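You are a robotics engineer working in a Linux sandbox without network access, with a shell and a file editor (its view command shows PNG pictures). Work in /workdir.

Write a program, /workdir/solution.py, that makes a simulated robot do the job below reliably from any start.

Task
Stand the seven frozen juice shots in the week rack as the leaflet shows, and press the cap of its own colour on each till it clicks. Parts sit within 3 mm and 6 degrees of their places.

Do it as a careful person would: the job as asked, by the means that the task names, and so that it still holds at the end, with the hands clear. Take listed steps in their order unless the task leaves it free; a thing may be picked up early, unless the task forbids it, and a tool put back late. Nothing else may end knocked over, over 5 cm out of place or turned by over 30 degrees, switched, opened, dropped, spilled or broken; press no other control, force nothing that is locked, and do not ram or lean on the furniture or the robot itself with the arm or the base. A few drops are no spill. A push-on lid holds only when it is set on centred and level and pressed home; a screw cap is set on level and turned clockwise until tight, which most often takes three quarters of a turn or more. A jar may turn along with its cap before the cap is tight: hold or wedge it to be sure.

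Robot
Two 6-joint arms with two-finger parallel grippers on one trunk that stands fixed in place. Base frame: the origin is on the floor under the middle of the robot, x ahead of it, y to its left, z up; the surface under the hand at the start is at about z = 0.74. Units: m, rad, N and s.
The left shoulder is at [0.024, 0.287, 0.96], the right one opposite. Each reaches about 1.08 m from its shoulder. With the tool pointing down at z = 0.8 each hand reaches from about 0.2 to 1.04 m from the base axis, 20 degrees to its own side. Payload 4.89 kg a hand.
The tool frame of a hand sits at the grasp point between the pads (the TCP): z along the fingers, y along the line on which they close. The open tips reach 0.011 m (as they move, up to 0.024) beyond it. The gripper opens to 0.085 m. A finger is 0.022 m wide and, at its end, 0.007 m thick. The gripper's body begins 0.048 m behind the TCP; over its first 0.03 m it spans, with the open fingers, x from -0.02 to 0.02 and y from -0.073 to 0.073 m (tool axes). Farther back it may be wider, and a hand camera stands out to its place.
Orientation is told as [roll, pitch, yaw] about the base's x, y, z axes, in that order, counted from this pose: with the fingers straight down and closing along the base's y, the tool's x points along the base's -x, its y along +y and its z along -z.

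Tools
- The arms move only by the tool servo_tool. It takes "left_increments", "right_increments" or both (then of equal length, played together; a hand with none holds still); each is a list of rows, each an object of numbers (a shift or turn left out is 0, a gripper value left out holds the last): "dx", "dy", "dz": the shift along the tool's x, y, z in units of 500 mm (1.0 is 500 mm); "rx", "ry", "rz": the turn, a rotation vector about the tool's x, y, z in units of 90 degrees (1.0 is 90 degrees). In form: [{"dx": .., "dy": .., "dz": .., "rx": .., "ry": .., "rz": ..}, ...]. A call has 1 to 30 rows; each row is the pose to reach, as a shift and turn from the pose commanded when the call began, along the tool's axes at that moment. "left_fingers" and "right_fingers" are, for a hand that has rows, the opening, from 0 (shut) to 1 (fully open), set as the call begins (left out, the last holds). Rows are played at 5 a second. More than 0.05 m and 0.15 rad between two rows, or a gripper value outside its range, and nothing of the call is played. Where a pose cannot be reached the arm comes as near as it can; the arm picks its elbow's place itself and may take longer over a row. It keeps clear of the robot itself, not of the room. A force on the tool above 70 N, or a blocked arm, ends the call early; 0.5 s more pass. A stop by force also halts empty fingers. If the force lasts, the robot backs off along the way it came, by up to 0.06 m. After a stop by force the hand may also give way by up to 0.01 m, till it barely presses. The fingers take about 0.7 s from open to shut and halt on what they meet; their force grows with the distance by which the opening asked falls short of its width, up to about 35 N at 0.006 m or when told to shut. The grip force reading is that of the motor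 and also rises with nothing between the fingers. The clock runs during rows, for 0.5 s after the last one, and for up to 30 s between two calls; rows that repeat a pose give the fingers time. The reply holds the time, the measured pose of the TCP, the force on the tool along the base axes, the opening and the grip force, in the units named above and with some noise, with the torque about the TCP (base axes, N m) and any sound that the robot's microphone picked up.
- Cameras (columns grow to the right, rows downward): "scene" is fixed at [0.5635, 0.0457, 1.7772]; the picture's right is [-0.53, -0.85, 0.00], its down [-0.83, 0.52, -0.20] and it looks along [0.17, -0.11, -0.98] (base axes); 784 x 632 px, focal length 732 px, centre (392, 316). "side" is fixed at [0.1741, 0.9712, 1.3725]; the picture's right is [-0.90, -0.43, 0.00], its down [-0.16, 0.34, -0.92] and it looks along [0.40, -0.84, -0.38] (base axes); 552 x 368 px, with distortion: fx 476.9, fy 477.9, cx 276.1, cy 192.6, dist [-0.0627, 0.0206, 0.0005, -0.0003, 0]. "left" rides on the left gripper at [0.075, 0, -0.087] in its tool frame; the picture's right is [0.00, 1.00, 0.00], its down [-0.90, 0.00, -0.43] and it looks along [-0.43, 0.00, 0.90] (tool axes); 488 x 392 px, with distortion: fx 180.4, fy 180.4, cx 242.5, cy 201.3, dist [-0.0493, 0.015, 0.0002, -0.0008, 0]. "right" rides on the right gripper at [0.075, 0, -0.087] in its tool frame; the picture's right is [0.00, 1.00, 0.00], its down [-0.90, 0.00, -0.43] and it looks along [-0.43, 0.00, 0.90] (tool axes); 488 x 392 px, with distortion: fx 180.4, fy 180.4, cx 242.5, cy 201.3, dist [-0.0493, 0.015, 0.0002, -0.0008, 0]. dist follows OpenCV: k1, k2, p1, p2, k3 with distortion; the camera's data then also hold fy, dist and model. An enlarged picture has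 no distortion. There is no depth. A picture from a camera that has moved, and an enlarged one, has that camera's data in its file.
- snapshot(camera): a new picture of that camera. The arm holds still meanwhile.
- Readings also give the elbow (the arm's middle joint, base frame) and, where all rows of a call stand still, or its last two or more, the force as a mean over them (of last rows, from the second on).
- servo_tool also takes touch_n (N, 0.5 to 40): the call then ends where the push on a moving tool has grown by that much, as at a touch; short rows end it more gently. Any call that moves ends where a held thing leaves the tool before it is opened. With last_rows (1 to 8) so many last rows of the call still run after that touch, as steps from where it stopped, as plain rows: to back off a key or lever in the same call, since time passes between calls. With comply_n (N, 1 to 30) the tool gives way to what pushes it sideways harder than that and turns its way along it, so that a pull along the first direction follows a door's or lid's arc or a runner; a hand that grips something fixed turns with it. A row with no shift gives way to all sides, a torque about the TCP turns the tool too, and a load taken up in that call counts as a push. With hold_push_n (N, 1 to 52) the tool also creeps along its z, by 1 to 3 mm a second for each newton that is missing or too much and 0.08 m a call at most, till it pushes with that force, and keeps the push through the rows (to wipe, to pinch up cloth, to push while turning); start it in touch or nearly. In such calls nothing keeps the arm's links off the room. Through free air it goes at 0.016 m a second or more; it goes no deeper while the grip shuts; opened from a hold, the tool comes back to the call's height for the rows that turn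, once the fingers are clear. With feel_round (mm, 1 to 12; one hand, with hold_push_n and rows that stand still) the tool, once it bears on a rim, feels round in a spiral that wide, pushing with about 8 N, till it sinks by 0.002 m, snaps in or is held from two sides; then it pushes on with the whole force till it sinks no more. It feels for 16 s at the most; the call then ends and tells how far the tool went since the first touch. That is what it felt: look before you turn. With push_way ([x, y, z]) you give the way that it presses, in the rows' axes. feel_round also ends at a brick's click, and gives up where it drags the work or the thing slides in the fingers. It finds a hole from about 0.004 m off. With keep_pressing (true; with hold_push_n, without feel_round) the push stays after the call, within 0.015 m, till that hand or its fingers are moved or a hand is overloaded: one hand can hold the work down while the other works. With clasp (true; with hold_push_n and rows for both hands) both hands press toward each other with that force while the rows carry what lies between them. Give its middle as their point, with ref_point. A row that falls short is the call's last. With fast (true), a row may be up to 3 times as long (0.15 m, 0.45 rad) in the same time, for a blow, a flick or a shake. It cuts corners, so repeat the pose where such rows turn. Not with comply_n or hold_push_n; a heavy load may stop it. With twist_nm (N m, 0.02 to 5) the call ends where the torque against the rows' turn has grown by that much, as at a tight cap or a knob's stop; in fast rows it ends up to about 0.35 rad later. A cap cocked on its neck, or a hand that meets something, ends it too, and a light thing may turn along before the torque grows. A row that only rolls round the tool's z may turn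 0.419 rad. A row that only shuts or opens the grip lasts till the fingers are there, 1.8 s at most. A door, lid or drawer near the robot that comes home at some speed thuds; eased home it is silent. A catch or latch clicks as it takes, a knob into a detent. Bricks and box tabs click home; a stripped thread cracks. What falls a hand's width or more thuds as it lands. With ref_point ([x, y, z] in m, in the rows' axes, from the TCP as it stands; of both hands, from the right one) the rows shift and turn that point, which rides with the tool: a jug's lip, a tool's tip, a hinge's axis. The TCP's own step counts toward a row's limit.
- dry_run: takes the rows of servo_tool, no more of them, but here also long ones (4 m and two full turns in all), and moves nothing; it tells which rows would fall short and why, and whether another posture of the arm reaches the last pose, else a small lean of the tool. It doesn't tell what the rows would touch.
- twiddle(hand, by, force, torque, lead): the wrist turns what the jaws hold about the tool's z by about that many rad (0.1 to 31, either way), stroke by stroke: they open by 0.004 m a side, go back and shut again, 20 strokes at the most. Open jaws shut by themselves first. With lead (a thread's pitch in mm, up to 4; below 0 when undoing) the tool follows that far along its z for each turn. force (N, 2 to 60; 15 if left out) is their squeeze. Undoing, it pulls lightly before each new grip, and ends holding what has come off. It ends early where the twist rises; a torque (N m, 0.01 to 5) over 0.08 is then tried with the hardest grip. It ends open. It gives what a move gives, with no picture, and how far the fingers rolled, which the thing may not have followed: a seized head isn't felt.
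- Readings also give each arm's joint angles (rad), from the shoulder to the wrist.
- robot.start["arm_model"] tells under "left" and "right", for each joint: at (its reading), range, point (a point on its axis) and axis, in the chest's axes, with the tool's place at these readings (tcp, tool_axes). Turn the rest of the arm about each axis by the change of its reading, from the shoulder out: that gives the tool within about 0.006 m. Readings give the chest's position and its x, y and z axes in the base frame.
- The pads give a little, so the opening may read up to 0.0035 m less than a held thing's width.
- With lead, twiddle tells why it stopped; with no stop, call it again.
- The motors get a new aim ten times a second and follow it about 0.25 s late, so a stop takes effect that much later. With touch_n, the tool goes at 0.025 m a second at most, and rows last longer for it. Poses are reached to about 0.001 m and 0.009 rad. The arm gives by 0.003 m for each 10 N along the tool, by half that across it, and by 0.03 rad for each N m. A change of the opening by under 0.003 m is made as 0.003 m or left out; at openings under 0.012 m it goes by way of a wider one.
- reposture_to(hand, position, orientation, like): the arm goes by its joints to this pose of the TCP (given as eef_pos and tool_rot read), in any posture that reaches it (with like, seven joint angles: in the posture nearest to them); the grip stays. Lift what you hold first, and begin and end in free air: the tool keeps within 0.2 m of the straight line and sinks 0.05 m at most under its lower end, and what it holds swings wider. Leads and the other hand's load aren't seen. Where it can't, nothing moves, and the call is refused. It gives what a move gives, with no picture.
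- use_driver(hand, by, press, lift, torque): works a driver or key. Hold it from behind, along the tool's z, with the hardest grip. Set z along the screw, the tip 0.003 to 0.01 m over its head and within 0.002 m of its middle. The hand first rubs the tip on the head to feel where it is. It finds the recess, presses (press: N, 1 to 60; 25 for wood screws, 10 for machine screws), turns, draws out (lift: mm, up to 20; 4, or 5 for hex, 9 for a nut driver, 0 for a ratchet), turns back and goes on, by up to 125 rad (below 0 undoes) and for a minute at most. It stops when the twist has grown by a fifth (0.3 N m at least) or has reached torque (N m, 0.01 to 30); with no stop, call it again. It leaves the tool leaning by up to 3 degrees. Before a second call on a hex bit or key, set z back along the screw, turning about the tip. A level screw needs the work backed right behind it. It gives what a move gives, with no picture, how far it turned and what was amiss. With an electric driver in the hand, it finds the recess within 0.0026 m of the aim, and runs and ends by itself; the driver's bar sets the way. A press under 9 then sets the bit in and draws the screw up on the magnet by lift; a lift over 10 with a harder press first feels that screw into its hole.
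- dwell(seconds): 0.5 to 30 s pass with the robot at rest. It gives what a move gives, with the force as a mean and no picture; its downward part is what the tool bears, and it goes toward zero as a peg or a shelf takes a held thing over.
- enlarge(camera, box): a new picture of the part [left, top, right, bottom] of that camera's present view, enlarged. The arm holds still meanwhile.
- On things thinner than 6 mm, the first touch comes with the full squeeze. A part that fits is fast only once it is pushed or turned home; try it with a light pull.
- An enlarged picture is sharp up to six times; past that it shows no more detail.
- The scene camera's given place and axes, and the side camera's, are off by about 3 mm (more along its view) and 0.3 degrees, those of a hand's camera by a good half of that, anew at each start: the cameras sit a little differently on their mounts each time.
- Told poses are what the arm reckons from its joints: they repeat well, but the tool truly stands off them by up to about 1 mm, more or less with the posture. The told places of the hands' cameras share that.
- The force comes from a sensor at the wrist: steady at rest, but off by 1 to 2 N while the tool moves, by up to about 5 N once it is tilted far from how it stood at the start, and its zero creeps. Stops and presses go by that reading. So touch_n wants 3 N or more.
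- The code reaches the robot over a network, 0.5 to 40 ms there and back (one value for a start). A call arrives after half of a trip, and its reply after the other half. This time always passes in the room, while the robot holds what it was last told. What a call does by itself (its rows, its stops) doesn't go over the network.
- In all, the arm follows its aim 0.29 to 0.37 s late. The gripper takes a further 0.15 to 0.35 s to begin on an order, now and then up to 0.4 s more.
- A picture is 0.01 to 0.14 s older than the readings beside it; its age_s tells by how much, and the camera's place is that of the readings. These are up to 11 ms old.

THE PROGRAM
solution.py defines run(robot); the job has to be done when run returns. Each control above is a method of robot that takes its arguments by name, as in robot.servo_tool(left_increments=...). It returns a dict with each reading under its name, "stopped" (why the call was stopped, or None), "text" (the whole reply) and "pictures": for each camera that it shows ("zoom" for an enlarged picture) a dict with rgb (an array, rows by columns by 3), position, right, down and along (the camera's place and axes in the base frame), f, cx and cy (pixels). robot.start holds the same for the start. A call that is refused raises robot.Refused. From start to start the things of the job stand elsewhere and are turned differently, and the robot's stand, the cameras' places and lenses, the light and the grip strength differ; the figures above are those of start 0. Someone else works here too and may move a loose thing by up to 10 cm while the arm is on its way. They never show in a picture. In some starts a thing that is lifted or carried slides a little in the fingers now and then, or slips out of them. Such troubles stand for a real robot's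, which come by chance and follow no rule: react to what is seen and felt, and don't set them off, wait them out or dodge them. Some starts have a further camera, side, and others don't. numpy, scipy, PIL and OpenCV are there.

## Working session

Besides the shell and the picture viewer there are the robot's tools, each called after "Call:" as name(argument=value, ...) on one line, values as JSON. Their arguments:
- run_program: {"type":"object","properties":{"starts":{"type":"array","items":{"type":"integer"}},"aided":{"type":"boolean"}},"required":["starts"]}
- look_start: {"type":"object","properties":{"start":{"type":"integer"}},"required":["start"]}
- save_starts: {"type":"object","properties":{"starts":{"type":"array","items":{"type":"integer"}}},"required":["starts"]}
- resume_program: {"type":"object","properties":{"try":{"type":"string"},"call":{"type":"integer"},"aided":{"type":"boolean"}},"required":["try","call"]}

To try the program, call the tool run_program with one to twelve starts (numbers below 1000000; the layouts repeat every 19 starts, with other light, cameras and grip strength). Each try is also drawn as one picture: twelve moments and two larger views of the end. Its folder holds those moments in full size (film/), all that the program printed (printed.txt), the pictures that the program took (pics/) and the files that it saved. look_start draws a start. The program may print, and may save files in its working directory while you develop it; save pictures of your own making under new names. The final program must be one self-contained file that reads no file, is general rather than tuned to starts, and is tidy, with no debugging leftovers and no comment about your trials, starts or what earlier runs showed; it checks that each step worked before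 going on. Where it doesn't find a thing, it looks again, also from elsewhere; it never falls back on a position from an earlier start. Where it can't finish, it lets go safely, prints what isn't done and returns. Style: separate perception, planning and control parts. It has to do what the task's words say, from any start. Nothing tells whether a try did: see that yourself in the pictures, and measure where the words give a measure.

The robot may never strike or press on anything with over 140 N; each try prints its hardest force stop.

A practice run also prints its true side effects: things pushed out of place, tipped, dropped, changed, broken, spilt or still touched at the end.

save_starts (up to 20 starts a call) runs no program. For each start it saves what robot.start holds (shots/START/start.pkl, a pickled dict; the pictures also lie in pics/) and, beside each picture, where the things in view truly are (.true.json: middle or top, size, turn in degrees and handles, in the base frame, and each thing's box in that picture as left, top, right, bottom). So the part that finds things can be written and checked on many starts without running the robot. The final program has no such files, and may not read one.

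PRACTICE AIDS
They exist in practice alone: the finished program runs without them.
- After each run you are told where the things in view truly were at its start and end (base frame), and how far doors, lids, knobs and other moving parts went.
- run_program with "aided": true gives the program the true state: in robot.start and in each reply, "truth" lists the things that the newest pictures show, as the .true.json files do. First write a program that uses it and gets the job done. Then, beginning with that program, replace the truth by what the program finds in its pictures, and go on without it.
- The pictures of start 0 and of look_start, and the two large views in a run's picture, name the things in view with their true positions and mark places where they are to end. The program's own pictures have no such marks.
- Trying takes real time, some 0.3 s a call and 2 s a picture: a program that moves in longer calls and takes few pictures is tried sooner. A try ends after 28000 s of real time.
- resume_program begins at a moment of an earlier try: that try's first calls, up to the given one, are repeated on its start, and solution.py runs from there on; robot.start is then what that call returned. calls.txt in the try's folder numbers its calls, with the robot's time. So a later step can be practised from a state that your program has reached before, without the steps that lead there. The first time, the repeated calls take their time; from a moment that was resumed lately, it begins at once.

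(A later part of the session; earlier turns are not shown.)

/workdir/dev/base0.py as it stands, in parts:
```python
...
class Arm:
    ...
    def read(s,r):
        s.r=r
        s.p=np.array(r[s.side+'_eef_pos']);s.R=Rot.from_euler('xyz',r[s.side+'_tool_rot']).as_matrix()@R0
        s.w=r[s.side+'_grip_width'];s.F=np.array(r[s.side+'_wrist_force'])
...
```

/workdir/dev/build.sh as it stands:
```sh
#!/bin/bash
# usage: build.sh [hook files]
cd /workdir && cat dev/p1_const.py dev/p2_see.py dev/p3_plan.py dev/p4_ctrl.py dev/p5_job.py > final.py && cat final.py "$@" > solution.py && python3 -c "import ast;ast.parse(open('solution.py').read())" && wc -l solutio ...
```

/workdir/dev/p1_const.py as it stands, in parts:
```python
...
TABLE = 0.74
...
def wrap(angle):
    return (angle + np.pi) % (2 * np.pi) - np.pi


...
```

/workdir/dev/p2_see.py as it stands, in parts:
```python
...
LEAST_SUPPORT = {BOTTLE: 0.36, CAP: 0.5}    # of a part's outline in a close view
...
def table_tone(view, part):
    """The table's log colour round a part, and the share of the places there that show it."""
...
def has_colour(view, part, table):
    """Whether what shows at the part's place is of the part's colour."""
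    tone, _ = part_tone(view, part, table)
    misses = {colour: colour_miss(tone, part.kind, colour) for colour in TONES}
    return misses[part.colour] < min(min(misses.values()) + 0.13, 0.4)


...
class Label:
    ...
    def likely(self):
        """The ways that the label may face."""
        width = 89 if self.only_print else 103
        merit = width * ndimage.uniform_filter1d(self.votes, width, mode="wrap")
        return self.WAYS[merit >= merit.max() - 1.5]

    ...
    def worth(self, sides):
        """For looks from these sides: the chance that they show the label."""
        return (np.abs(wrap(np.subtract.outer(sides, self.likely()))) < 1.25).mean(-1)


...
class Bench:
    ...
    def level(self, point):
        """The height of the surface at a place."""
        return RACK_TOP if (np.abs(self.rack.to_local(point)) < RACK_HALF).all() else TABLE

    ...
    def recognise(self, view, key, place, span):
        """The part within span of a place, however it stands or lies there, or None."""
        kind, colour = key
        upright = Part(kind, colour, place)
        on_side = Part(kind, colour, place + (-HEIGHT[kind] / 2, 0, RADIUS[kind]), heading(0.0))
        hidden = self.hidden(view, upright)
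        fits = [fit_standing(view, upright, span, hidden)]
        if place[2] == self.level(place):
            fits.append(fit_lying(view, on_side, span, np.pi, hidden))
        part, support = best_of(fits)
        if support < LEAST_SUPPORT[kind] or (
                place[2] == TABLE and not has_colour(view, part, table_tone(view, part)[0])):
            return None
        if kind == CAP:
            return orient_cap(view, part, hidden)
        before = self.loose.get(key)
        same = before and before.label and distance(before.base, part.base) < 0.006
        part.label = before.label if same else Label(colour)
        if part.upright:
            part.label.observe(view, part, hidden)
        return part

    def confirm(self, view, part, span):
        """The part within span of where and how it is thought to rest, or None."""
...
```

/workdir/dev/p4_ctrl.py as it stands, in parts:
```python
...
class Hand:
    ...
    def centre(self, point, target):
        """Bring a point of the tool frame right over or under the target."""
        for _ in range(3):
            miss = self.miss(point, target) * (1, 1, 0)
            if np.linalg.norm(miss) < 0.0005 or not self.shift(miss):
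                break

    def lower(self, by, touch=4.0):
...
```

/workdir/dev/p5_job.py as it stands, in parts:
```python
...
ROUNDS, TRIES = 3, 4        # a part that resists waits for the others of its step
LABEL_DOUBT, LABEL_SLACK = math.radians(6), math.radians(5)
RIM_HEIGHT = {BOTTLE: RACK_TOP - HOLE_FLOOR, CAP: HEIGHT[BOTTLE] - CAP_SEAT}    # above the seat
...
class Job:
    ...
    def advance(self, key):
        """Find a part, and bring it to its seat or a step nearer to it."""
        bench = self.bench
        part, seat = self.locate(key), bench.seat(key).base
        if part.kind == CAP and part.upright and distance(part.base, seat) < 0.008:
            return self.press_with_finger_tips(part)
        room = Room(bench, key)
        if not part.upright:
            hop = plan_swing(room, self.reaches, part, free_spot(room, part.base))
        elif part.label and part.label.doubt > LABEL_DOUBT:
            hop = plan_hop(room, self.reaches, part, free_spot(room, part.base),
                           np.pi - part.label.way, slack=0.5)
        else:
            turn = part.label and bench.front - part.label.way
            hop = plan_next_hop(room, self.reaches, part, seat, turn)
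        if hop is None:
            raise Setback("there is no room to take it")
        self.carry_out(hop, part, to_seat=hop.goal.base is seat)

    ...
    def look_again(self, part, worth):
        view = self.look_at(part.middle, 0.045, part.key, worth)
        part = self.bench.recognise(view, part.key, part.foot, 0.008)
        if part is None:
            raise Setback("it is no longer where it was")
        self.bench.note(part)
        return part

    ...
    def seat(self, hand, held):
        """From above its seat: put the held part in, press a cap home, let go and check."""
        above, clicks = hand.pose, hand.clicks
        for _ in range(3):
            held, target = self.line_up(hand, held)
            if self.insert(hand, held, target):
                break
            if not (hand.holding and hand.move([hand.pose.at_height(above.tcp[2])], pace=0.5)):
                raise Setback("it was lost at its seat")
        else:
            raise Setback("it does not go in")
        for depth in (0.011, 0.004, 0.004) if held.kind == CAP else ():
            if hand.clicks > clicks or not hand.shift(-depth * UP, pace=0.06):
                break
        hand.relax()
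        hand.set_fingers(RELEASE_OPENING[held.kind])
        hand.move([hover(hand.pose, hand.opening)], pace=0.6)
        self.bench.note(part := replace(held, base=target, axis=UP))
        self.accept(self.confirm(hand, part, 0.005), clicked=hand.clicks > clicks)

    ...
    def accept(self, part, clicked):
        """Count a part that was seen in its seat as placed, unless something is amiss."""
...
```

View /workdir/v/a.png

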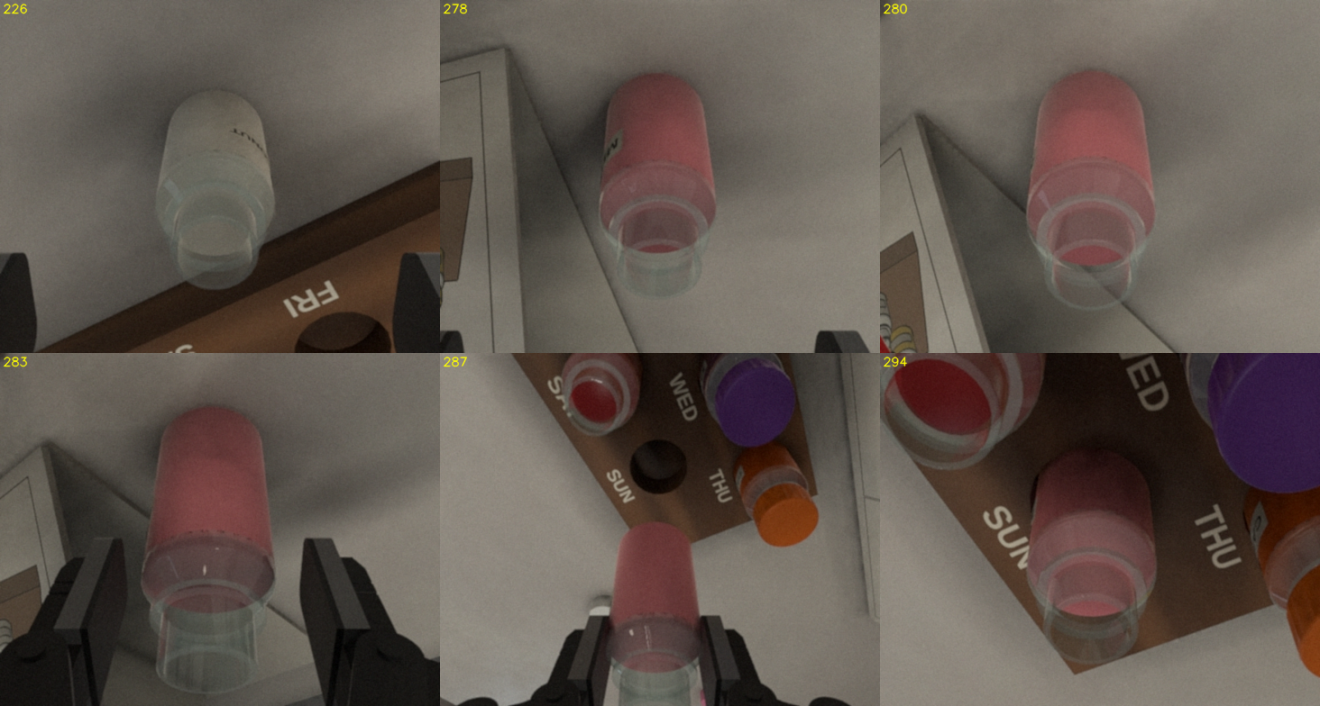

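```bash
cd /workdir && python3 - <<'E'
def sub(f,a,b):
    s=open(f).read();assert s.count(a)==1,(f,a,s.count(a));open(f,'w').write(s.replace(a,b))
J='dev/p5_job.py';P='dev/p2_see.py'
sub(J,"LABEL_DOUBT, LABEL_SLACK = math.radians(6), math.radians(5)","LABEL_SURE, LABEL_SLACK, LABEL_UNSEEN = np.radians([3.2, 4.5, 15])")
sub(J,"part.label.doubt > LABEL_DOUBT:\n            hop","part.label.doubt > LABEL_UNSEEN:\n            hop")
sub(J,'''        for _ in range(3):
            if part.label and part.upright and part.label.doubt > LABEL_DOUBT:
                part = self.look_again(part, part.label.worth)
        return part
''','''        return self.study_label(part)

    def study_label(self, part):
        """Look at an upright bottle from other sides till it is sure where its label faces."""
        for _ in range(3):
            if part.label and part.upright and part.label.doubt > LABEL_SURE:
                part = self.look_again(part, part.label.worth)
        return part
''')
sub(J,"self.accept(self.confirm(hand, part, 0.005), clicked=hand.clicks > clicks)","self.accept(self.study_label(self.confirm(hand, part, 0.005)), hand.clicks > clicks)")
sub(P,'''        if place[2] == self.level(place):
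''','''        if math.isclose(place[2], self.level(place)):
''')
sub(P,'''        if support < LEAST_SUPPORT[kind] or (
                place[2] == TABLE and not has_colour(view, part, table_tone(view, part)[0])):
            return None
''','''        if support < LEAST_SUPPORT[kind]:
            return None
        if math.isclose(place[2], TABLE) and not has_colour(view, part, table_tone(view, part)[0]):
            return None
''')
sub(P,'''        return (np.abs(wrap(np.subtract.outer(sides, self.likely()))) < 1.25).mean(-1)''','''        return np.clip(3 * np.cos(np.subtract.outer(sides, self.likely())) - 0.5, 0, 1).mean(-1)''')
E
cat > dev/sub.py <<'E'
def sub(f,a,b):
    f={'C':'dev/p1_const.py','S':'dev/p2_see.py','P':'dev/p3_plan.py','H':'dev/p4_ctrl.py','J':'dev/p5_job.py','K':'dev/hook.py'}.get(f,f)
    s=open(f).read();assert s.count(a)==1,(f,a,s.count(a));open(f,'w').write(s.replace(a,b))
E
dev/build.sh dev/hook.py
```

```text
1860 solution.py
```

Call:
run_program(starts=[1,2,3,5,6,7,8,9,10,11,12,15], aided=true)

```text
start 1: the program ran to its end; ended at 781 s after 365 calls; force stops 0; side effects: none; picture: runs/011_start1/film.png
truly, at the start (base frame, m): week rack middle [0.831, 0.026, 0.755], turned -87.0 degrees; ginger shot bottle middle [0.787, 0.245, 0.781], turned 43.0 degrees; kale shot bottle middle [0.682, 0.211, 0.781], turned 16.0 degrees; beet shot bottle middle [0.684, 0.063, 0.781], turned 137.0 degrees; carrot shot bottle middle [0.695, -0.165, 0.781], turned -163.0 degrees; coconut shot bottle middle [0.612, 0.016, 0.781], turned 61.0 degrees; berry shot bottle middle [0.886, 0.266, 0.781], turned 88.0 degrees; melon shot bottle middle [0.514, 0.155, 0.781], turned 121.0 degrees; yellow bottle cap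 middle [0.74, -0.232, 0.748], turned 59.0 degrees; green bottle cap middle [0.578, -0.048, 0.748], turned -1.0 degrees; purple bottle cap middle [0.725, -0.008, 0.748], turned -109.0 degrees; orange bottle cap middle [0.866, -0.201, 0.748], turned -18.0 degrees; white bottle cap middle [0.589, -0.203, 0.748], turned -99.0 degrees; red bottle cap middle [0.624, -0.118, 0.748], turned 39.0 degrees; pink bottle cap middle [0.809, -0.182, 0.748], turned 139.0 degrees; hopper middle [0.665, 0.44, 0.766], turned -90.0 degrees
truly, at the end (base frame, m): week rack middle [0.83, 0.026, 0.755], turned -87.0 degrees; ginger shot bottle middle [0.86, 0.117, 0.789], turned -87.0 degrees; kale shot bottle middle [0.863, 0.057, 0.789], turned -86.0 degrees; beet shot bottle middle [0.867, -0.003, 0.789], turned -89.0 degrees; carrot shot bottle middle [0.87, -0.061, 0.789], turned -87.0 degrees; coconut shot bottle middle [0.803, 0.084, 0.789], turned -87.0 degrees; berry shot bottle middle [0.805, 0.025, 0.789], turned -87.0 degrees; melon shot bottle middle [0.808, -0.034, 0.789], turned -86.0 degrees; yellow bottle cap middle [0.86, 0.117, 0.825], turned 58.0 degrees; green bottle cap middle [0.863, 0.057, 0.825], turned 34.0 degrees; purple bottle cap middle [0.867, -0.003, 0.825], turned -108.0 degrees; orange bottle cap middle [0.87, -0.061, 0.825], turned -18.0 degrees; white bottle cap middle [0.803, 0.084, 0.825], turned -99.0 degrees; red bottle cap middle [0.805, 0.025, 0.825], turned 45.0 degrees; pink bottle cap middle [0.808, -0.034, 0.825], turned 139.0 degrees; hopper middle [0.665, 0.44, 0.766], turned -90.0 degrees
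[319] red cap: it is not where it should be
[365] All seven shots stand in the rack with their caps on.
[365] final 0.7/0/36 0.9/1/36 1.0/-2/36 1.1/0/36 0.7/0/36 1.1/0/36 1.7/1/36

start 2: the program ran to its end; ended at 747 s after 347 calls; force stops 0; side effects: none; picture: runs/011_start2/film.png
truly, at the start (base frame, m): week rack middle [0.825, -0.004, 0.755], turned -84.0 degrees; ginger shot bottle middle [0.931, 0.293, 0.781], turned 133.0 degrees; kale shot bottle middle [0.692, 0.219, 0.781], turned 170.0 degrees; beet shot bottle middle [0.843, 0.243, 0.781], turned -175.0 degrees; carrot shot bottle middle [0.53, 0.094, 0.781], turned 146.0 degrees; coconut shot bottle middle [0.606, 0.114, 0.781], turned -146.0 degrees; berry shot bottle middle [0.592, 0.183, 0.781], turned -63.0 degrees; melon shot bottle middle [0.696, -0.043, 0.781], turned -82.0 degrees; yellow bottle cap middle [0.824, -0.332, 0.748], turned 168.0 degrees; green bottle cap middle [0.57, -0.081, 0.748], turned -166.0 degrees; purple bottle cap middle [0.701, 0.083, 0.748], turned 159.0 degrees; orange bottle cap middle [0.852, -0.19, 0.748], turned -137.0 degrees; white bottle cap middle [0.567, -0.242, 0.748], turned 34.0 degrees; red bottle cap middle [0.713, -0.258, 0.748], turned 156.0 degrees; pink bottle cap middle [0.772, -0.19, 0.748], turned 32.0 degrees; hopper middle [0.665, 0.44, 0.766], turned -90.0 degrees
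truly, at the end (base frame, m): week rack middle [0.826, -0.004, 0.755], turned -84.0 degrees; ginger shot bottle middle [0.851, 0.09, 0.789], turned -85.0 degrees; kale shot bottle middle [0.857, 0.031, 0.789], turned -85.0 degrees; beet shot bottle middle [0.863, -0.029, 0.789], turned -83.0 degrees; carrot shot bottle middle [0.869, -0.09, 0.789], turned -85.0 degrees; coconut shot bottle middle [0.796, 0.054, 0.789], turned -84.0 degrees; berry shot bottle middle [0.802, -0.006, 0.789], turned -84.0 degrees; melon shot bottle middle [0.809, -0.066, 0.789], turned -85.0 degrees; yellow bottle cap middle [0.851, 0.09, 0.825], turned 168.0 degrees; green bottle cap middle [0.857, 0.031, 0.825], turned -166.0 degrees; purple bottle cap middle [0.863, -0.029, 0.825], turned 160.0 degrees; orange bottle cap middle [0.869, -0.09, 0.825], turned -137.0 degrees; white bottle cap middle [0.796, 0.054, 0.825], turned 33.0 degrees; red bottle cap middle [0.802, -0.006, 0.825], turned 155.0 degrees; pink bottle cap middle [0.809, -0.066, 0.825], turned 32.0 degrees; hopper middle [0.665, 0.44, 0.766], turned -90.0 degrees
[71] purple bottle: it slipped out of the fingers
[347] All seven shots stand in the rack with their caps on.
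[347] final 0.9/-1/36 1.6/-1/36 1.5/1/36 1.2/-1/36 0.8/0/36 0.5/0/36 0.6/-1/36

start 3: the program ran to its end; ended at 771 s after 354 calls; force stops 0; side effects: none; picture: runs/011_start3/film.png
truly, at the start (base frame, m): week rack middle [0.868, -0.09, 0.755], turned -87.0 degrees; ginger shot bottle middle [0.718, -0.125, 0.781], turned 76.0 degrees; kale shot bottle middle [0.629, -0.153, 0.781], turned -110.0 degrees; beet shot bottle middle [0.612, 0.162, 0.781], turned 121.0 degrees; carrot shot bottle middle [0.789, 0.129, 0.781], turned 158.0 degrees; coconut shot bottle middle [0.87, 0.161, 0.781], turned 12.0 degrees; berry shot bottle middle [0.952, 0.209, 0.781], turned -67.0 degrees; melon shot bottle middle [0.576, -0.048, 0.781], turned -89.0 degrees; yellow bottle cap middle [0.73, -0.217, 0.748], turned 18.0 degrees; green bottle cap middle [0.744, -0.361, 0.748], turned 123.0 degrees; purple bottle cap middle [0.711, -0.07, 0.748], turned 6.0 degrees; orange bottle cap middle [0.939, -0.367, 0.748], turned 132.0 degrees; white bottle cap middle [0.731, -0.283, 0.748], turned 109.0 degrees; red bottle cap middle [0.84, -0.403, 0.748], turned 164.0 degrees; pink bottle cap middle [0.841, -0.283, 0.748], turned 13.0 degrees; hopper middle [0.715, 0.34, 0.766], turned -90.0 degrees
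truly, at the end (base frame, m): week rack middle [0.868, -0.09, 0.755], turned -87.0 degrees; ginger shot bottle middle [0.898, 0.003, 0.789], turned -87.0 degrees; kale shot bottle middle [0.901, -0.057, 0.789], turned -93.0 degrees; beet shot bottle middle [0.905, -0.118, 0.789], turned -89.0 degrees; carrot shot bottle middle [0.908, -0.177, 0.789], turned -87.0 degrees; coconut shot bottle middle [0.843, -0.03, 0.789], turned -86.0 degrees; berry shot bottle middle [0.843, -0.09, 0.789], turned -87.0 degrees; melon shot bottle middle [0.847, -0.151, 0.789], turned -87.0 degrees; yellow bottle cap middle [0.898, 0.003, 0.825], turned 15.0 degrees; green bottle cap middle [0.901, -0.057, 0.825], turned 138.0 degrees; purple bottle cap middle [0.905, -0.118, 0.825], turned 3.0 degrees; orange bottle cap middle [0.908, -0.177, 0.825], turned 132.0 degrees; white bottle cap middle [0.843, -0.03, 0.825], turned 109.0 degrees; red bottle cap middle [0.843, -0.09, 0.825], turned -116.0 degrees; pink bottle cap middle [0.847, -0.151, 0.825], turned 13.0 degrees; spout stopper middle [0.695, 0.442, 0.752], turned -90.0 degrees
[120] yellow cap: it is not where it should be
[354] All seven shots stand in the rack with their caps on.
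[354] final 1.3/0/36 1.3/-6/36 0.5/-2/36 1.1/0/36 2.5/1/36 1.6/0/36 0.2/0/36

start 5: the program ran to its end; ended at 1956 s after 595 calls; force stops 0; side effects: pressed on left window with the arm or base; picture: runs/011_start5/film.png
truly, at the start (base frame, m): week rack middle [0.781, -0.029, 0.755], turned -89.0 degrees; ginger shot bottle middle [0.542, -0.08, 0.781], turned 53.0 degrees; kale shot bottle middle [0.472, 0.106, 0.781], turned 86.0 degrees; beet shot bottle middle [0.639, -0.01, 0.781], turned 24.0 degrees; carrot shot bottle middle [0.676, 0.174, 0.781], turned -50.0 degrees; coconut shot bottle middle [0.56, 0.096, 0.781], turned 147.0 degrees; berry shot bottle middle [0.839, 0.283, 0.781], turned 125.0 degrees; melon shot bottle middle [0.587, 0.173, 0.781], turned 73.0 degrees; yellow bottle cap middle [0.622, -0.2, 0.748], turned 92.0 degrees; green bottle cap middle [0.542, -0.364, 0.748], turned -91.0 degrees; purple bottle cap middle [0.69, -0.213, 0.748], turned 116.0 degrees; orange bottle cap middle [0.745, -0.299, 0.748], turned 109.0 degrees; white bottle cap middle [0.743, -0.443, 0.748], turned -146.0 degrees; red bottle cap middle [0.851, -0.377, 0.748], turned 117.0 degrees; pink bottle cap middle [0.663, -0.09, 0.748], turned -127.0 degrees; pulp cup middle [0.74, 0.318, 0.793], turned -90.0 degrees
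truly, at the end (base frame, m): week rack middle [0.781, -0.029, 0.755], turned -89.0 degrees; ginger shot bottle middle [0.641, -0.117, 0.758], turned 22.0 degrees; kale shot bottle middle [0.472, 0.106, 0.781], turned 86.0 degrees; beet shot bottle middle [0.639, -0.01, 0.781], turned 24.0 degrees; carrot shot bottle middle [0.676, 0.174, 0.781], turned -50.0 degrees; coconut shot bottle middle [0.56, 0.096, 0.781], turned 147.0 degrees; berry shot bottle middle [0.839, 0.283, 0.781], turned 125.0 degrees; melon shot bottle middle [0.587, 0.173, 0.781], turned 73.0 degrees; yellow bottle cap middle [0.622, -0.2, 0.748], turned 92.0 degrees; green bottle cap middle [0.542, -0.364, 0.748], turned -91.0 degrees; purple bottle cap middle [0.69, -0.213, 0.748], turned 116.0 degrees; orange bottle cap middle [0.745, -0.299, 0.748], turned 109.0 degrees; white bottle cap middle [0.743, -0.443, 0.748], turned -146.0 degrees; red bottle cap middle [0.851, -0.377, 0.748], turned 117.0 degrees; pink bottle cap middle [0.678, -0.092, 0.748], turned -118.0 degrees; hopper middle [0.615, 0.39, 0.766], turned -90.0 degrees
le bottle: it was not found
[164] purple bottle: it was not found
[170] purple bottle: it was not found
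[176] purple bottle: it was not found
[182] orange bottle: it was not found
[188] orange bottle: it was not found
[194] orange bottle: it was not found
[200] orange bottle: it was not found
[203] yellow bottle: it was not found
[206] yellow bottle: it was not found
[209] yellow bottle: it was not found
[212] yellow bottle: it was not found
[215] green bottle: it was not found
[218] green bottle: it was not found
[221] green bottle: it was not found
[224] green bottle: it was not found
[230] purple bottle: it was not found
[236] purple bottle: it was not found
[242] purple bottle: it was not found
[248] purple bottle: it was not found
[254] orange bottle: it was not found
[260] orange bottle: it was not found
[266] orange bottle: it was not found
[277] orange bottle: it was not found
[280] white bottle: it was not found
[283] white bottle: it was not found
[286] white bottle: it was not found
[289] white bottle: it was not found
[304] red bottle: it was not found
[319] red bottle: it was not found
[334] red bottle: it was not found
[349] red bottle: it was not found
[352] pink bottle: it was not found
[369] pink bottle: it was not found
[372] pink bottle: it was not found
[375] pink bottle: it was not found
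[378] white bottle: it was not found
[381] white bottle: it was not found
[384] white bottle: it was not found
[387] white bottle: it was not found
[403] red bottle: it was not found
[419] red bottle: it was not found
[435] red bottle: it was not found
[451] red bottle: it was not found
[454] pink bottle: it was not found
[457] pink bottle: it was not found
[460] pink bottle: it was not found
[463] pink bottle: it was not found
[466] white bottle: it was not found
[469] white bottle: it was not found
[472] white bottle: it was not found
[475] white bottle: it was not found
[491] red bottle: it was not found
[507] red bottle: it was not found
[522] red bottle: it was not found
[538] red bottle: it was not found
[555] pink bottle: it was not found
[558] pink bottle: it was not found
[575] pink bottle: it was not found
[592] pink bottle: it was not found
[595] Not in place: yellow bottle, green bottle, purple bottle, orange bottle, white bottle, red bottle, pink bottle, yellow cap, green cap, purple cap, orange cap, white cap, red cap, pink cap.
[595] final 248.9/111/-10 359.0/175/-33 184.0/113/-33 324.8/39/-33 206.6/-124/-33 323.0/-146/-33 313.2/162/-33

start 6: the program ran to its end; ended at 898 s after 391 calls; force stops 0; side effects: none; picture: runs/011_start6/film.png
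truly, at the start (base frame, m): week rack middle [0.904, -0.112, 0.755], turned -81.0 degrees; ginger shot bottle middle [0.701, -0.023, 0.781], turned 143.0 degrees; kale shot bottle middle [0.856, 0.223, 0.781], turned 171.0 degrees; beet shot bottle middle [0.913, 0.14, 0.781], turned -42.0 degrees; carrot shot bottle middle [0.997, 0.179, 0.781], turned 158.0 degrees; coconut shot bottle middle [0.664, 0.062, 0.781], turned -152.0 degrees; berry shot bottle middle [0.794, 0.255, 0.781], turned 168.0 degrees; melon shot bottle middle [0.783, 0.197, 0.781], turned 161.0 degrees; yellow bottle cap middle [0.875, -0.386, 0.748], turned -114.0 degrees; green bottle cap middle [0.671, -0.156, 0.748], turned 42.0 degrees; purple bottle cap middle [0.887, -0.3, 0.748], turned 125.0 degrees; orange bottle cap middle [0.748, -0.102, 0.748], turned -177.0 degrees; white bottle cap middle [0.61, -0.162, 0.748], turned 109.0 degrees; red bottle cap middle [0.784, 0.018, 0.748], turned -167.0 degrees; pink bottle cap middle [0.664, -0.095, 0.748], turned 177.0 degrees; hopper middle [0.765, 0.39, 0.766], turned -90.0 degrees
truly, at the end (base frame, m): week rack middle [0.904, -0.112, 0.755], turned -81.0 degrees; ginger shot bottle middle [0.924, -0.018, 0.789], turned -81.0 degrees; kale shot bottle middle [0.933, -0.078, 0.789], turned -81.0 degrees; beet shot bottle middle [0.942, -0.137, 0.789], turned -82.0 degrees; carrot shot bottle middle [0.952, -0.196, 0.789], turned -82.0 degrees; coconut shot bottle middle [0.871, -0.057, 0.789], turned -81.0 degrees; berry shot bottle middle [0.879, -0.117, 0.789], turned -83.0 degrees; melon shot bottle middle [0.889, -0.176, 0.789], turned -82.0 degrees; yellow bottle cap middle [0.924, -0.018, 0.825], turned -79.0 degrees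; green bottle cap middle [0.933, -0.078, 0.825], turned 27.0 degrees; purple bottle cap middle [0.942, -0.137, 0.825], turned 125.0 degrees; orange bottle cap middle [0.952, -0.196, 0.825], turned -177.0 degrees; white bottle cap middle [0.871, -0.057, 0.825], turned 108.0 degrees; red bottle cap middle [0.879, -0.117, 0.825], turned -166.0 degrees; pink bottle cap middle [0.889, -0.176, 0.825], turned 176.0 degrees; hopper middle [0.765, 0.39, 0.766], turned -90.0 degrees
[391] All seven shots stand in the rack with their caps on.
[391] final 0.6/0/36 1.4/0/36 1.5/-1/36 0.9/-1/36 0.5/0/36 1.8/-2/36 1.2/-1/36

start 7: the program ran to its end; ended at 659 s after 325 calls; force stops 0; side effects: none; picture: runs/011_start7/film.png
truly, at the start (base frame, m): week rack middle [0.762, -0.048, 0.755], turned -91.0 degrees; ginger shot bottle middle [0.623, 0.175, 0.781], turned 28.0 degrees; kale shot bottle middle [0.736, 0.197, 0.781], turned 166.0 degrees; beet shot bottle middle [0.625, 0.043, 0.781], turned -40.0 degrees; carrot shot bottle middle [0.754, 0.121, 0.781], turned -21.0 degrees; coconut shot bottle middle [0.488, 0.114, 0.781], turned -36.0 degrees; berry shot bottle middle [0.753, 0.267, 0.781], turned -123.0 degrees; melon shot bottle middle [0.624, -0.165, 0.781], turned 151.0 degrees; yellow bottle cap middle [0.469, -0.061, 0.748], turned 42.0 degrees; green bottle cap middle [0.8, -0.221, 0.748], turned 138.0 degrees; purple bottle cap middle [0.659, -0.27, 0.748], turned -28.0 degrees; orange bottle cap middle [0.739, -0.31, 0.748], turned -84.0 degrees; white bottle cap middle [0.732, -0.259, 0.748], turned -175.0 degrees; red bottle cap middle [0.556, 0.129, 0.748], turned -33.0 degrees; pink bottle cap middle [0.55, -0.091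, 0.748], turned -2.0 degrees; pulp cup middle [0.74, 0.368, 0.793], turned -90.0 degrees
truly, at the end (base frame, m): week rack middle [0.762, -0.048, 0.755], turned -91.0 degrees; ginger shot bottle middle [0.798, 0.041, 0.789], turned -91.0 degrees; kale shot bottle middle [0.797, -0.02, 0.789], turned -91.0 degrees; beet shot bottle middle [0.798, -0.079, 0.789], turned -91.0 degrees; carrot shot bottle middle [0.795, -0.139, 0.789], turned -90.0 degrees; coconut shot bottle middle [0.738, 0.011, 0.789], turned -89.0 degrees; berry shot bottle middle [0.739, -0.049, 0.789], turned -91.0 degrees; melon shot bottle middle [0.737, -0.109, 0.789], turned -89.0 degrees; yellow bottle cap middle [0.798, 0.041, 0.825], turned 41.0 degrees; green bottle cap middle [0.797, -0.02, 0.825], turned 133.0 degrees; purple bottle cap middle [0.798, -0.079, 0.825], turned -28.0 degrees; orange bottle cap middle [0.795, -0.139, 0.825], turned -119.0 degrees; white bottle cap middle [0.738, 0.011, 0.825], turned -176.0 degrees; red bottle cap middle [0.739, -0.049, 0.825], turned -33.0 degrees; pink bottle cap middle [0.737, -0.109, 0.825], turned -2.0 degrees; hopper middle [0.615, 0.44, 0.766], turned -90.0 degrees
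[325] All seven shots stand in the rack with their caps on.
[325] final 0.7/0/36 1.5/0/36 1.6/0/36 0.6/1/36 1.8/2/36 1.7/0/36 1.4/2/36

start 8: the program ran to its end; ended at 796 s after 383 calls; force stops 0; side effects: none; picture: runs/011_start8/film.png
truly, at the start (base frame, m): week rack middle [0.782, -0.107, 0.755], turned -87.0 degrees; ginger shot bottle middle [0.92, 0.231, 0.781], turned -154.0 degrees; kale shot bottle middle [0.705, 0.07, 0.781], turned 4.0 degrees; beet shot bottle middle [0.512, 0.029, 0.781], turned 142.0 degrees; carrot shot bottle middle [0.779, 0.223, 0.781], turned -107.0 degrees; coconut shot bottle middle [0.667, -0.202, 0.781], turned 142.0 degrees; berry shot bottle middle [0.476, 0.183, 0.781], turned 47.0 degrees; melon shot bottle middle [0.618, 0.062, 0.781], turned 151.0 degrees; yellow bottle cap middle [0.446, -0.147, 0.748], turned 144.0 degrees; green bottle cap middle [0.898, -0.34, 0.748], turned -169.0 degrees; purple bottle cap middle [0.649, -0.372, 0.748], turned 59.0 degrees; orange bottle cap middle [0.669, -0.319, 0.748], turned 100.0 degrees; white bottle cap middle [0.57, -0.129, 0.748], turned 86.0 degrees; red bottle cap middle [0.53, -0.238, 0.748], turned 149.0 degrees; pink bottle cap middle [0.65, -0.12, 0.748], turned -120.0 degrees; pulp cup middle [0.74, 0.318, 0.793], turned -90.0 degrees
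truly, at the end (base frame, m): week rack middle [0.783, -0.107, 0.755], turned -87.0 degrees; ginger shot bottle middle [0.814, -0.015, 0.789], turned -89.0 degrees; kale shot bottle middle [0.817, -0.075, 0.789], turned -86.0 degrees; beet shot bottle middle [0.82, -0.135, 0.789], turned -86.0 degrees; carrot shot bottle middle [0.823, -0.195, 0.789], turned -87.0 degrees; coconut shot bottle middle [0.755, -0.048, 0.789], turned -87.0 degrees; berry shot bottle middle [0.758, -0.109, 0.789], turned -88.0 degrees; melon shot bottle middle [0.763, -0.168, 0.789], turned -85.0 degrees; yellow bottle cap middle [0.814, -0.015, 0.825], turned 138.0 degrees; green bottle cap middle [0.817, -0.075, 0.825], turned -94.0 degrees; purple bottle cap middle [0.82, -0.135, 0.825], turned 59.0 degrees; orange bottle cap middle [0.823, -0.195, 0.825], turned 100.0 degrees; white bottle cap middle [0.755, -0.048, 0.825], turned 86.0 degrees; red bottle cap middle [0.758, -0.109, 0.825], turned 149.0 degrees; pink bottle cap middle [0.763, -0.168, 0.825], turned -120.0 degrees; hopper middle [0.615, 0.39, 0.766], turned -90.0 degrees
[44] green bottle: it slipped out of the fingers
[138] yellow cap: it is not where it should be
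[383] All seven shots stand in the rack with their caps on.
[383] final 0.8/-2/36 0.7/1/36 0.5/1/36 0.3/0/36 1.0/0/36 1.3/-1/36 0.8/2/36

start 9: the program ran to its end; ended at 1131 s after 501 calls; force stops 0; side effects: none; picture: runs/011_start9/film.png
truly, at the start (base frame, m): week rack middle [0.823, -0.018, 0.755], turned -88.0 degrees; ginger shot bottle middle [0.776, 0.299, 0.781], turned 101.0 degrees; kale shot bottle middle [0.605, -0.287, 0.781], turned -32.0 degrees; beet shot bottle middle [0.614, 0.281, 0.781], turned 71.0 degrees; carrot shot bottle middle [0.616, -0.064, 0.781], turned 40.0 degrees; coconut shot bottle middle [0.688, 0.224, 0.781], turned 22.0 degrees; berry shot bottle middle [0.75, 0.163, 0.781], turned 156.0 degrees; melon shot bottle middle [0.664, 0.037, 0.781], turned 146.0 degrees; yellow bottle cap middle [0.846, -0.366, 0.748], turned 76.0 degrees; green bottle cap middle [0.59, 0.064, 0.748], turned 5.0 degrees; purple bottle cap middle [0.668, 0.15, 0.748], turned -12.0 degrees; orange bottle cap middle [0.758, -0.231, 0.748], turned 5.0 degrees; white bottle cap middle [0.731, -0.32, 0.748], turned -108.0 degrees; red bottle cap middle [0.642, -0.132, 0.748], turned -2.0 degrees; pink bottle cap middle [0.7, -0.122, 0.748], turned -50.0 degrees; hopper middle [0.665, 0.44, 0.766], turned -90.0 degrees
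truly, at the end (base frame, m): week rack middle [0.824, -0.017, 0.755], turned -89.0 degrees; ginger shot bottle middle [0.858, 0.074, 0.789], turned -91.0 degrees; kale shot bottle middle [0.859, 0.013, 0.789], turned -89.0 degrees; beet shot bottle middle [0.859, -0.046, 0.789], turned -89.0 degrees; carrot shot bottle middle [0.86, -0.106, 0.789], turned -89.0 degrees; coconut shot bottle middle [0.799, 0.043, 0.789], turned -89.0 degrees; berry shot bottle middle [0.8, -0.018, 0.789], turned -89.0 degrees; melon shot bottle middle [0.801, -0.078, 0.789], turned -89.0 degrees; yellow bottle cap middle [0.858, 0.074, 0.825], turned 111.0 degrees; green bottle cap middle [0.591, 0.065, 0.748], turned 5.0 degrees; purple bottle cap middle [0.859, -0.046, 0.825], turned -16.0 degrees; orange bottle cap middle [0.86, -0.106, 0.825], turned 5.0 degrees; white bottle cap middle [0.799, 0.043, 0.825], turned -108.0 degrees; red bottle cap middle [0.8, -0.018, 0.825], turned -2.0 degrees; pink bottle cap middle [0.801, -0.078, 0.825], turned -51.0 degrees; hopper middle [0.665, 0.44, 0.766], turned -90.0 degrees
[34] yellow bottle: its label does not face the front
[161] green cap: the arm fell short
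[169] green cap: the arm fell short
[177] green cap: the arm fell short
[197] green cap: the arm fell short
[206] purple cap: it is not where it should be
[265] green cap: it is not where it should be
[277] green cap: it is not where it should be
[291] green cap: it is not where it should be
[303] green cap: it is not where it should be
[315] green cap: it is not where it should be
[328] green cap: it is not where it should be
[342] green cap: it is not where it should be
[356] green cap: it is not where it should be
[501] Not in place: green cap.
[501] final 0.7/-2/36 0.8/0/-41 0.6/0/36 0.7/0/36 0.4/0/36 0.6/0/36 0.6/0/36

start 10: the program ran to its end; ended at 710 s after 345 calls; force stops 0; side effects: none; picture: runs/011_start10/film.png
truly, at the start (base frame, m): week rack middle [0.803, -0.075, 0.755], turned -82.0 degrees; ginger shot bottle middle [0.608, -0.134, 0.781], turned 29.0 degrees; kale shot bottle middle [0.556, -0.042, 0.781], turned 108.0 degrees; beet shot bottle middle [0.73, 0.096, 0.781], turned -169.0 degrees; carrot shot bottle middle [0.759, 0.18, 0.781], turned -99.0 degrees; coconut shot bottle middle [0.583, 0.152, 0.781], turned -147.0 degrees; berry shot bottle middle [0.624, -0.062, 0.781], turned 90.0 degrees; melon shot bottle middle [0.676, -0.001, 0.781], turned -163.0 degrees; yellow bottle cap middle [0.678, -0.431, 0.748], turned -173.0 degrees; green bottle cap middle [0.718, -0.31, 0.748], turned -113.0 degrees; purple bottle cap middle [0.688, -0.368, 0.748], turned -58.0 degrees; orange bottle cap middle [0.533, -0.175, 0.748], turned -22.0 degrees; white bottle cap middle [0.792, -0.263, 0.748], turned -71.0 degrees; red bottle cap middle [0.827, -0.384, 0.748], turned 7.0 degrees; pink bottle cap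 middle [0.682, -0.201, 0.748], turned 135.0 degrees; pulp cup middle [0.79, 0.318, 0.793], turned -90.0 degrees
truly, at the end (base frame, m): week rack middle [0.803, -0.075, 0.755], turned -82.0 degrees; ginger shot bottle middle [0.825, 0.018, 0.789], turned -82.0 degrees; kale shot bottle middle [0.832, -0.041, 0.789], turned -83.0 degrees; beet shot bottle middle [0.841, -0.101, 0.789], turned -82.0 degrees; carrot shot bottle middle [0.849, -0.159, 0.789], turned -82.0 degrees; coconut shot bottle middle [0.771, -0.019, 0.789], turned -79.0 degrees; berry shot bottle middle [0.779, -0.078, 0.789], turned -81.0 degrees; melon shot bottle middle [0.787, -0.138, 0.789], turned -81.0 degrees; yellow bottle cap middle [0.825, 0.018, 0.825], turned -98.0 degrees; green bottle cap middle [0.832, -0.041, 0.825], turned -113.0 degrees; purple bottle cap middle [0.841, -0.101, 0.825], turned -58.0 degrees; orange bottle cap middle [0.849, -0.159, 0.825], turned -22.0 degrees; white bottle cap middle [0.771, -0.019, 0.825], turned -71.0 degrees; red bottle cap middle [0.779, -0.078, 0.825], turned 53.0 degrees; pink bottle cap middle [0.787, -0.138, 0.825], turned 135.0 degrees; hopper middle [0.665, 0.39, 0.766], turned -90.0 degrees
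[345] All seven shots stand in the rack with their caps on.
[345] final 1.0/0/36 1.6/-1/36 1.4/0/36 1.2/0/36 0.1/3/36 0.4/1/36 0.6/1/36

start 11: the program ran to its end; ended at 821 s after 373 calls; force stops 0; side effects: none; picture: runs/011_start11/film.png
truly, at the start (base frame, m): week rack middle [0.853, -0.021, 0.755], turned -96.0 degrees; ginger shot bottle middle [0.619, -0.047, 0.781], turned 57.0 degrees; kale shot bottle middle [0.974, 0.342, 0.781], turned 18.0 degrees; beet shot bottle middle [1.03, 0.24, 0.781], turned -20.0 degrees; carrot shot bottle middle [0.717, 0.039, 0.781], turned 124.0 degrees; coconut shot bottle middle [0.928, 0.249, 0.781], turned -152.0 degrees; berry shot bottle middle [0.653, 0.192, 0.781], turned 20.0 degrees; melon shot bottle middle [0.71, 0.18, 0.781], turned -91.0 degrees; yellow bottle cap middle [0.722, -0.223, 0.748], turned -159.0 degrees; green bottle cap middle [0.722, -0.096, 0.748], turned -79.0 degrees; purple bottle cap middle [0.697, -0.158, 0.748], turned -10.0 degrees; orange bottle cap middle [0.873, -0.206, 0.748], turned -80.0 degrees; white bottle cap middle [0.667, -0.233, 0.748], turned -50.0 degrees; red bottle cap middle [0.746, -0.282, 0.748], turned 157.0 degrees; pink bottle cap middle [0.955, -0.31, 0.748], turned -103.0 degrees; hopper middle [0.715, 0.44, 0.766], turned -90.0 degrees
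truly, at the end (base frame, m): week rack middle [0.853, -0.022, 0.755], turned -97.0 degrees; ginger shot bottle middle [0.897, 0.063, 0.789], turned -95.0 degrees; kale shot bottle middle [0.891, 0.003, 0.789], turned -96.0 degrees; beet shot bottle middle [0.884, -0.057, 0.789], turned -96.0 degrees; carrot shot bottle middle [0.877, -0.116, 0.789], turned -97.0 degrees; coconut shot bottle middle [0.836, 0.04, 0.789], turned -95.0 degrees; berry shot bottle middle [0.829, -0.019, 0.789], turned -96.0 degrees; melon shot bottle middle [0.823, -0.079, 0.789], turned -96.0 degrees; yellow bottle cap middle [0.897, 0.063, 0.825], turned -159.0 degrees; green bottle cap middle [0.891, 0.003, 0.825], turned -79.0 degrees; purple bottle cap middle [0.884, -0.057, 0.825], turned -11.0 degrees; orange bottle cap middle [0.877, -0.116, 0.825], turned -80.0 degrees; white bottle cap middle [0.836, 0.04, 0.825], turned -50.0 degrees; red bottle cap middle [0.829, -0.019, 0.825], turned 156.0 degrees; pink bottle cap middle [0.823, -0.079, 0.825], turned -103.0 degrees; hopper middle [0.715, 0.44, 0.766], turned -90.0 degrees
[183] purple cap: it is not where it should be
[373] All seven shots stand in the rack with their caps on.
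[373] final 1.7/2/36 0.6/1/36 1.0/1/36 0.5/0/36 0.7/2/36 0.2/1/36 1.2/1/36

start 12: the program ran to its end; ended at 743 s after 351 calls; force stops 0; side effects: none; picture: runs/011_start12/film.png
truly, at the start (base frame, m): week rack middle [0.836, -0.017, 0.755], turned -92.0 degrees; ginger shot bottle middle [0.587, 0.176, 0.781], turned 56.0 degrees; kale shot bottle middle [0.684, 0.136, 0.781], turned 16.0 degrees; beet shot bottle middle [0.843, 0.144, 0.781], turned 175.0 degrees; carrot shot bottle middle [0.553, 0.043, 0.781], turned -62.0 degrees; coconut shot bottle middle [0.608, -0.03, 0.781], turned -83.0 degrees; berry shot bottle middle [0.631, 0.309, 0.781], turned 108.0 degrees; melon shot bottle middle [0.774, 0.18, 0.781], turned 114.0 degrees; yellow bottle cap middle [0.835, -0.315, 0.748], turned -62.0 degrees; green bottle cap middle [0.653, -0.114, 0.748], turned -30.0 degrees; purple bottle cap middle [0.711, 0.221, 0.748], turned -25.0 degrees; orange bottle cap middle [0.949, -0.278, 0.748], turned -175.0 degrees; white bottle cap middle [0.694, 0.073, 0.748], turned -86.0 degrees; red bottle cap middle [0.732, -0.314, 0.748], turned 131.0 degrees; pink bottle cap middle [0.881, -0.195, 0.748], turned 41.0 degrees; hopper middle [0.715, 0.44, 0.766], turned -90.0 degrees
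truly, at the end (base frame, m): week rack middle [0.836, -0.016, 0.755], turned -92.0 degrees; ginger shot bottle middle [0.874, 0.073, 0.789], turned -91.0 degrees; kale shot bottle middle [0.872, 0.013, 0.789], turned -92.0 degrees; beet shot bottle middle [0.871, -0.048, 0.789], turned -92.0 degrees; carrot shot bottle middle [0.869, -0.107, 0.789], turned -92.0 degrees; coconut shot bottle middle [0.815, 0.044, 0.789], turned -91.0 degrees; berry shot bottle middle [0.813, -0.016, 0.789], turned -93.0 degrees; melon shot bottle middle [0.811, -0.076, 0.789], turned -92.0 degrees; yellow bottle cap middle [0.874, 0.073, 0.825], turned -62.0 degrees; green bottle cap middle [0.872, 0.013, 0.825], turned -30.0 degrees; purple bottle cap middle [0.871, -0.048, 0.825], turned -25.0 degrees; orange bottle cap middle [0.869, -0.107, 0.825], turned -175.0 degrees; white bottle cap middle [0.815, 0.044, 0.825], turned -86.0 degrees; red bottle cap middle [0.813, -0.016, 0.825], turned 131.0 degrees; pink bottle cap middle [0.811, -0.076, 0.825], turned 41.0 degrees; hopper middle [0.715, 0.44, 0.766], turned -90.0 degrees
[351] All seven shots stand in the rack with their caps on.
[351] final 0.3/1/36 0.2/0/36 1.3/0/36 1.2/0/36 1.2/1/36 1.3/-1/36 1.4/0/36

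start 15: the program ran to its end; ended at 715 s after 344 calls; force stops 0; side effects: none; picture: runs/011_start15/film.png
truly, at the start (base frame, m): week rack middle [0.716, -0.106, 0.755], turned 92.0 degrees; ginger shot bottle middle [0.688, 0.128, 0.781], turned 86.0 degrees; kale shot bottle middle [0.575, 0.012, 0.781], turned -124.0 degrees; beet shot bottle middle [0.704, 0.215, 0.781], turned -133.0 degrees; carrot shot bottle middle [0.58, -0.076, 0.781], turned 130.0 degrees; coconut shot bottle middle [0.515, 0.141, 0.781], turned -2.0 degrees; berry shot bottle middle [0.884, 0.226, 0.781], turned -135.0 degrees; melon shot bottle middle [0.635, 0.213, 0.781], turned -55.0 degrees; yellow bottle cap middle [0.692, -0.296, 0.748], turned -139.0 degrees; green bottle cap middle [0.445, -0.272, 0.748], turned 146.0 degrees; purple bottle cap middle [0.516, -0.222, 0.748], turned 113.0 degrees; orange bottle cap middle [0.636, -0.436, 0.748], turned -4.0 degrees; white bottle cap middle [0.548, -0.152, 0.748], turned 63.0 degrees; red bottle cap middle [0.504, -0.082, 0.748], turned -171.0 degrees; pink bottle cap middle [0.603, -0.313, 0.748], turned 25.0 degrees; pulp cup middle [0.69, 0.318, 0.793], turned -90.0 degrees
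truly, at the end (base frame, m): week rack middle [0.717, -0.106, 0.755], turned 92.0 degrees; ginger shot bottle middle [0.684, -0.197, 0.789], turned 92.0 degrees; kale shot bottle middle [0.682, -0.138, 0.789], turned 92.0 degrees; beet shot bottle middle [0.68, -0.077, 0.789], turned 94.0 degrees; carrot shot bottle middle [0.678, -0.018, 0.789], turned 92.0 degrees; coconut shot bottle middle [0.743, -0.166, 0.789], turned 92.0 degrees; berry shot bottle middle [0.741, -0.105, 0.789], turned 86.0 degrees; melon shot bottle middle [0.738, -0.047, 0.789], turned 89.0 degrees; yellow bottle cap middle [0.684, -0.197, 0.825], turned -139.0 degrees; green bottle cap middle [0.682, -0.138, 0.825], turned 146.0 degrees; purple bottle cap middle [0.68, -0.077, 0.825], turned 113.0 degrees; orange bottle cap middle [0.678, -0.018, 0.825], turned 81.0 degrees; white bottle cap middle [0.743, -0.166, 0.825], turned 63.0 degrees; red bottle cap middle [0.741, -0.105, 0.825], turned -172.0 degrees; pink bottle cap middle [0.738, -0.047, 0.825], turned 23.0 degrees; hopper middle [0.565, 0.39, 0.766], turned -90.0 degrees
[344] All seven shots stand in the rack with their caps on.
[344] final 1.2/0/36 1.3/0/36 1.0/2/36 1.1/0/36 0.9/0/36 0.2/-6/36 2.0/-3/36
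```

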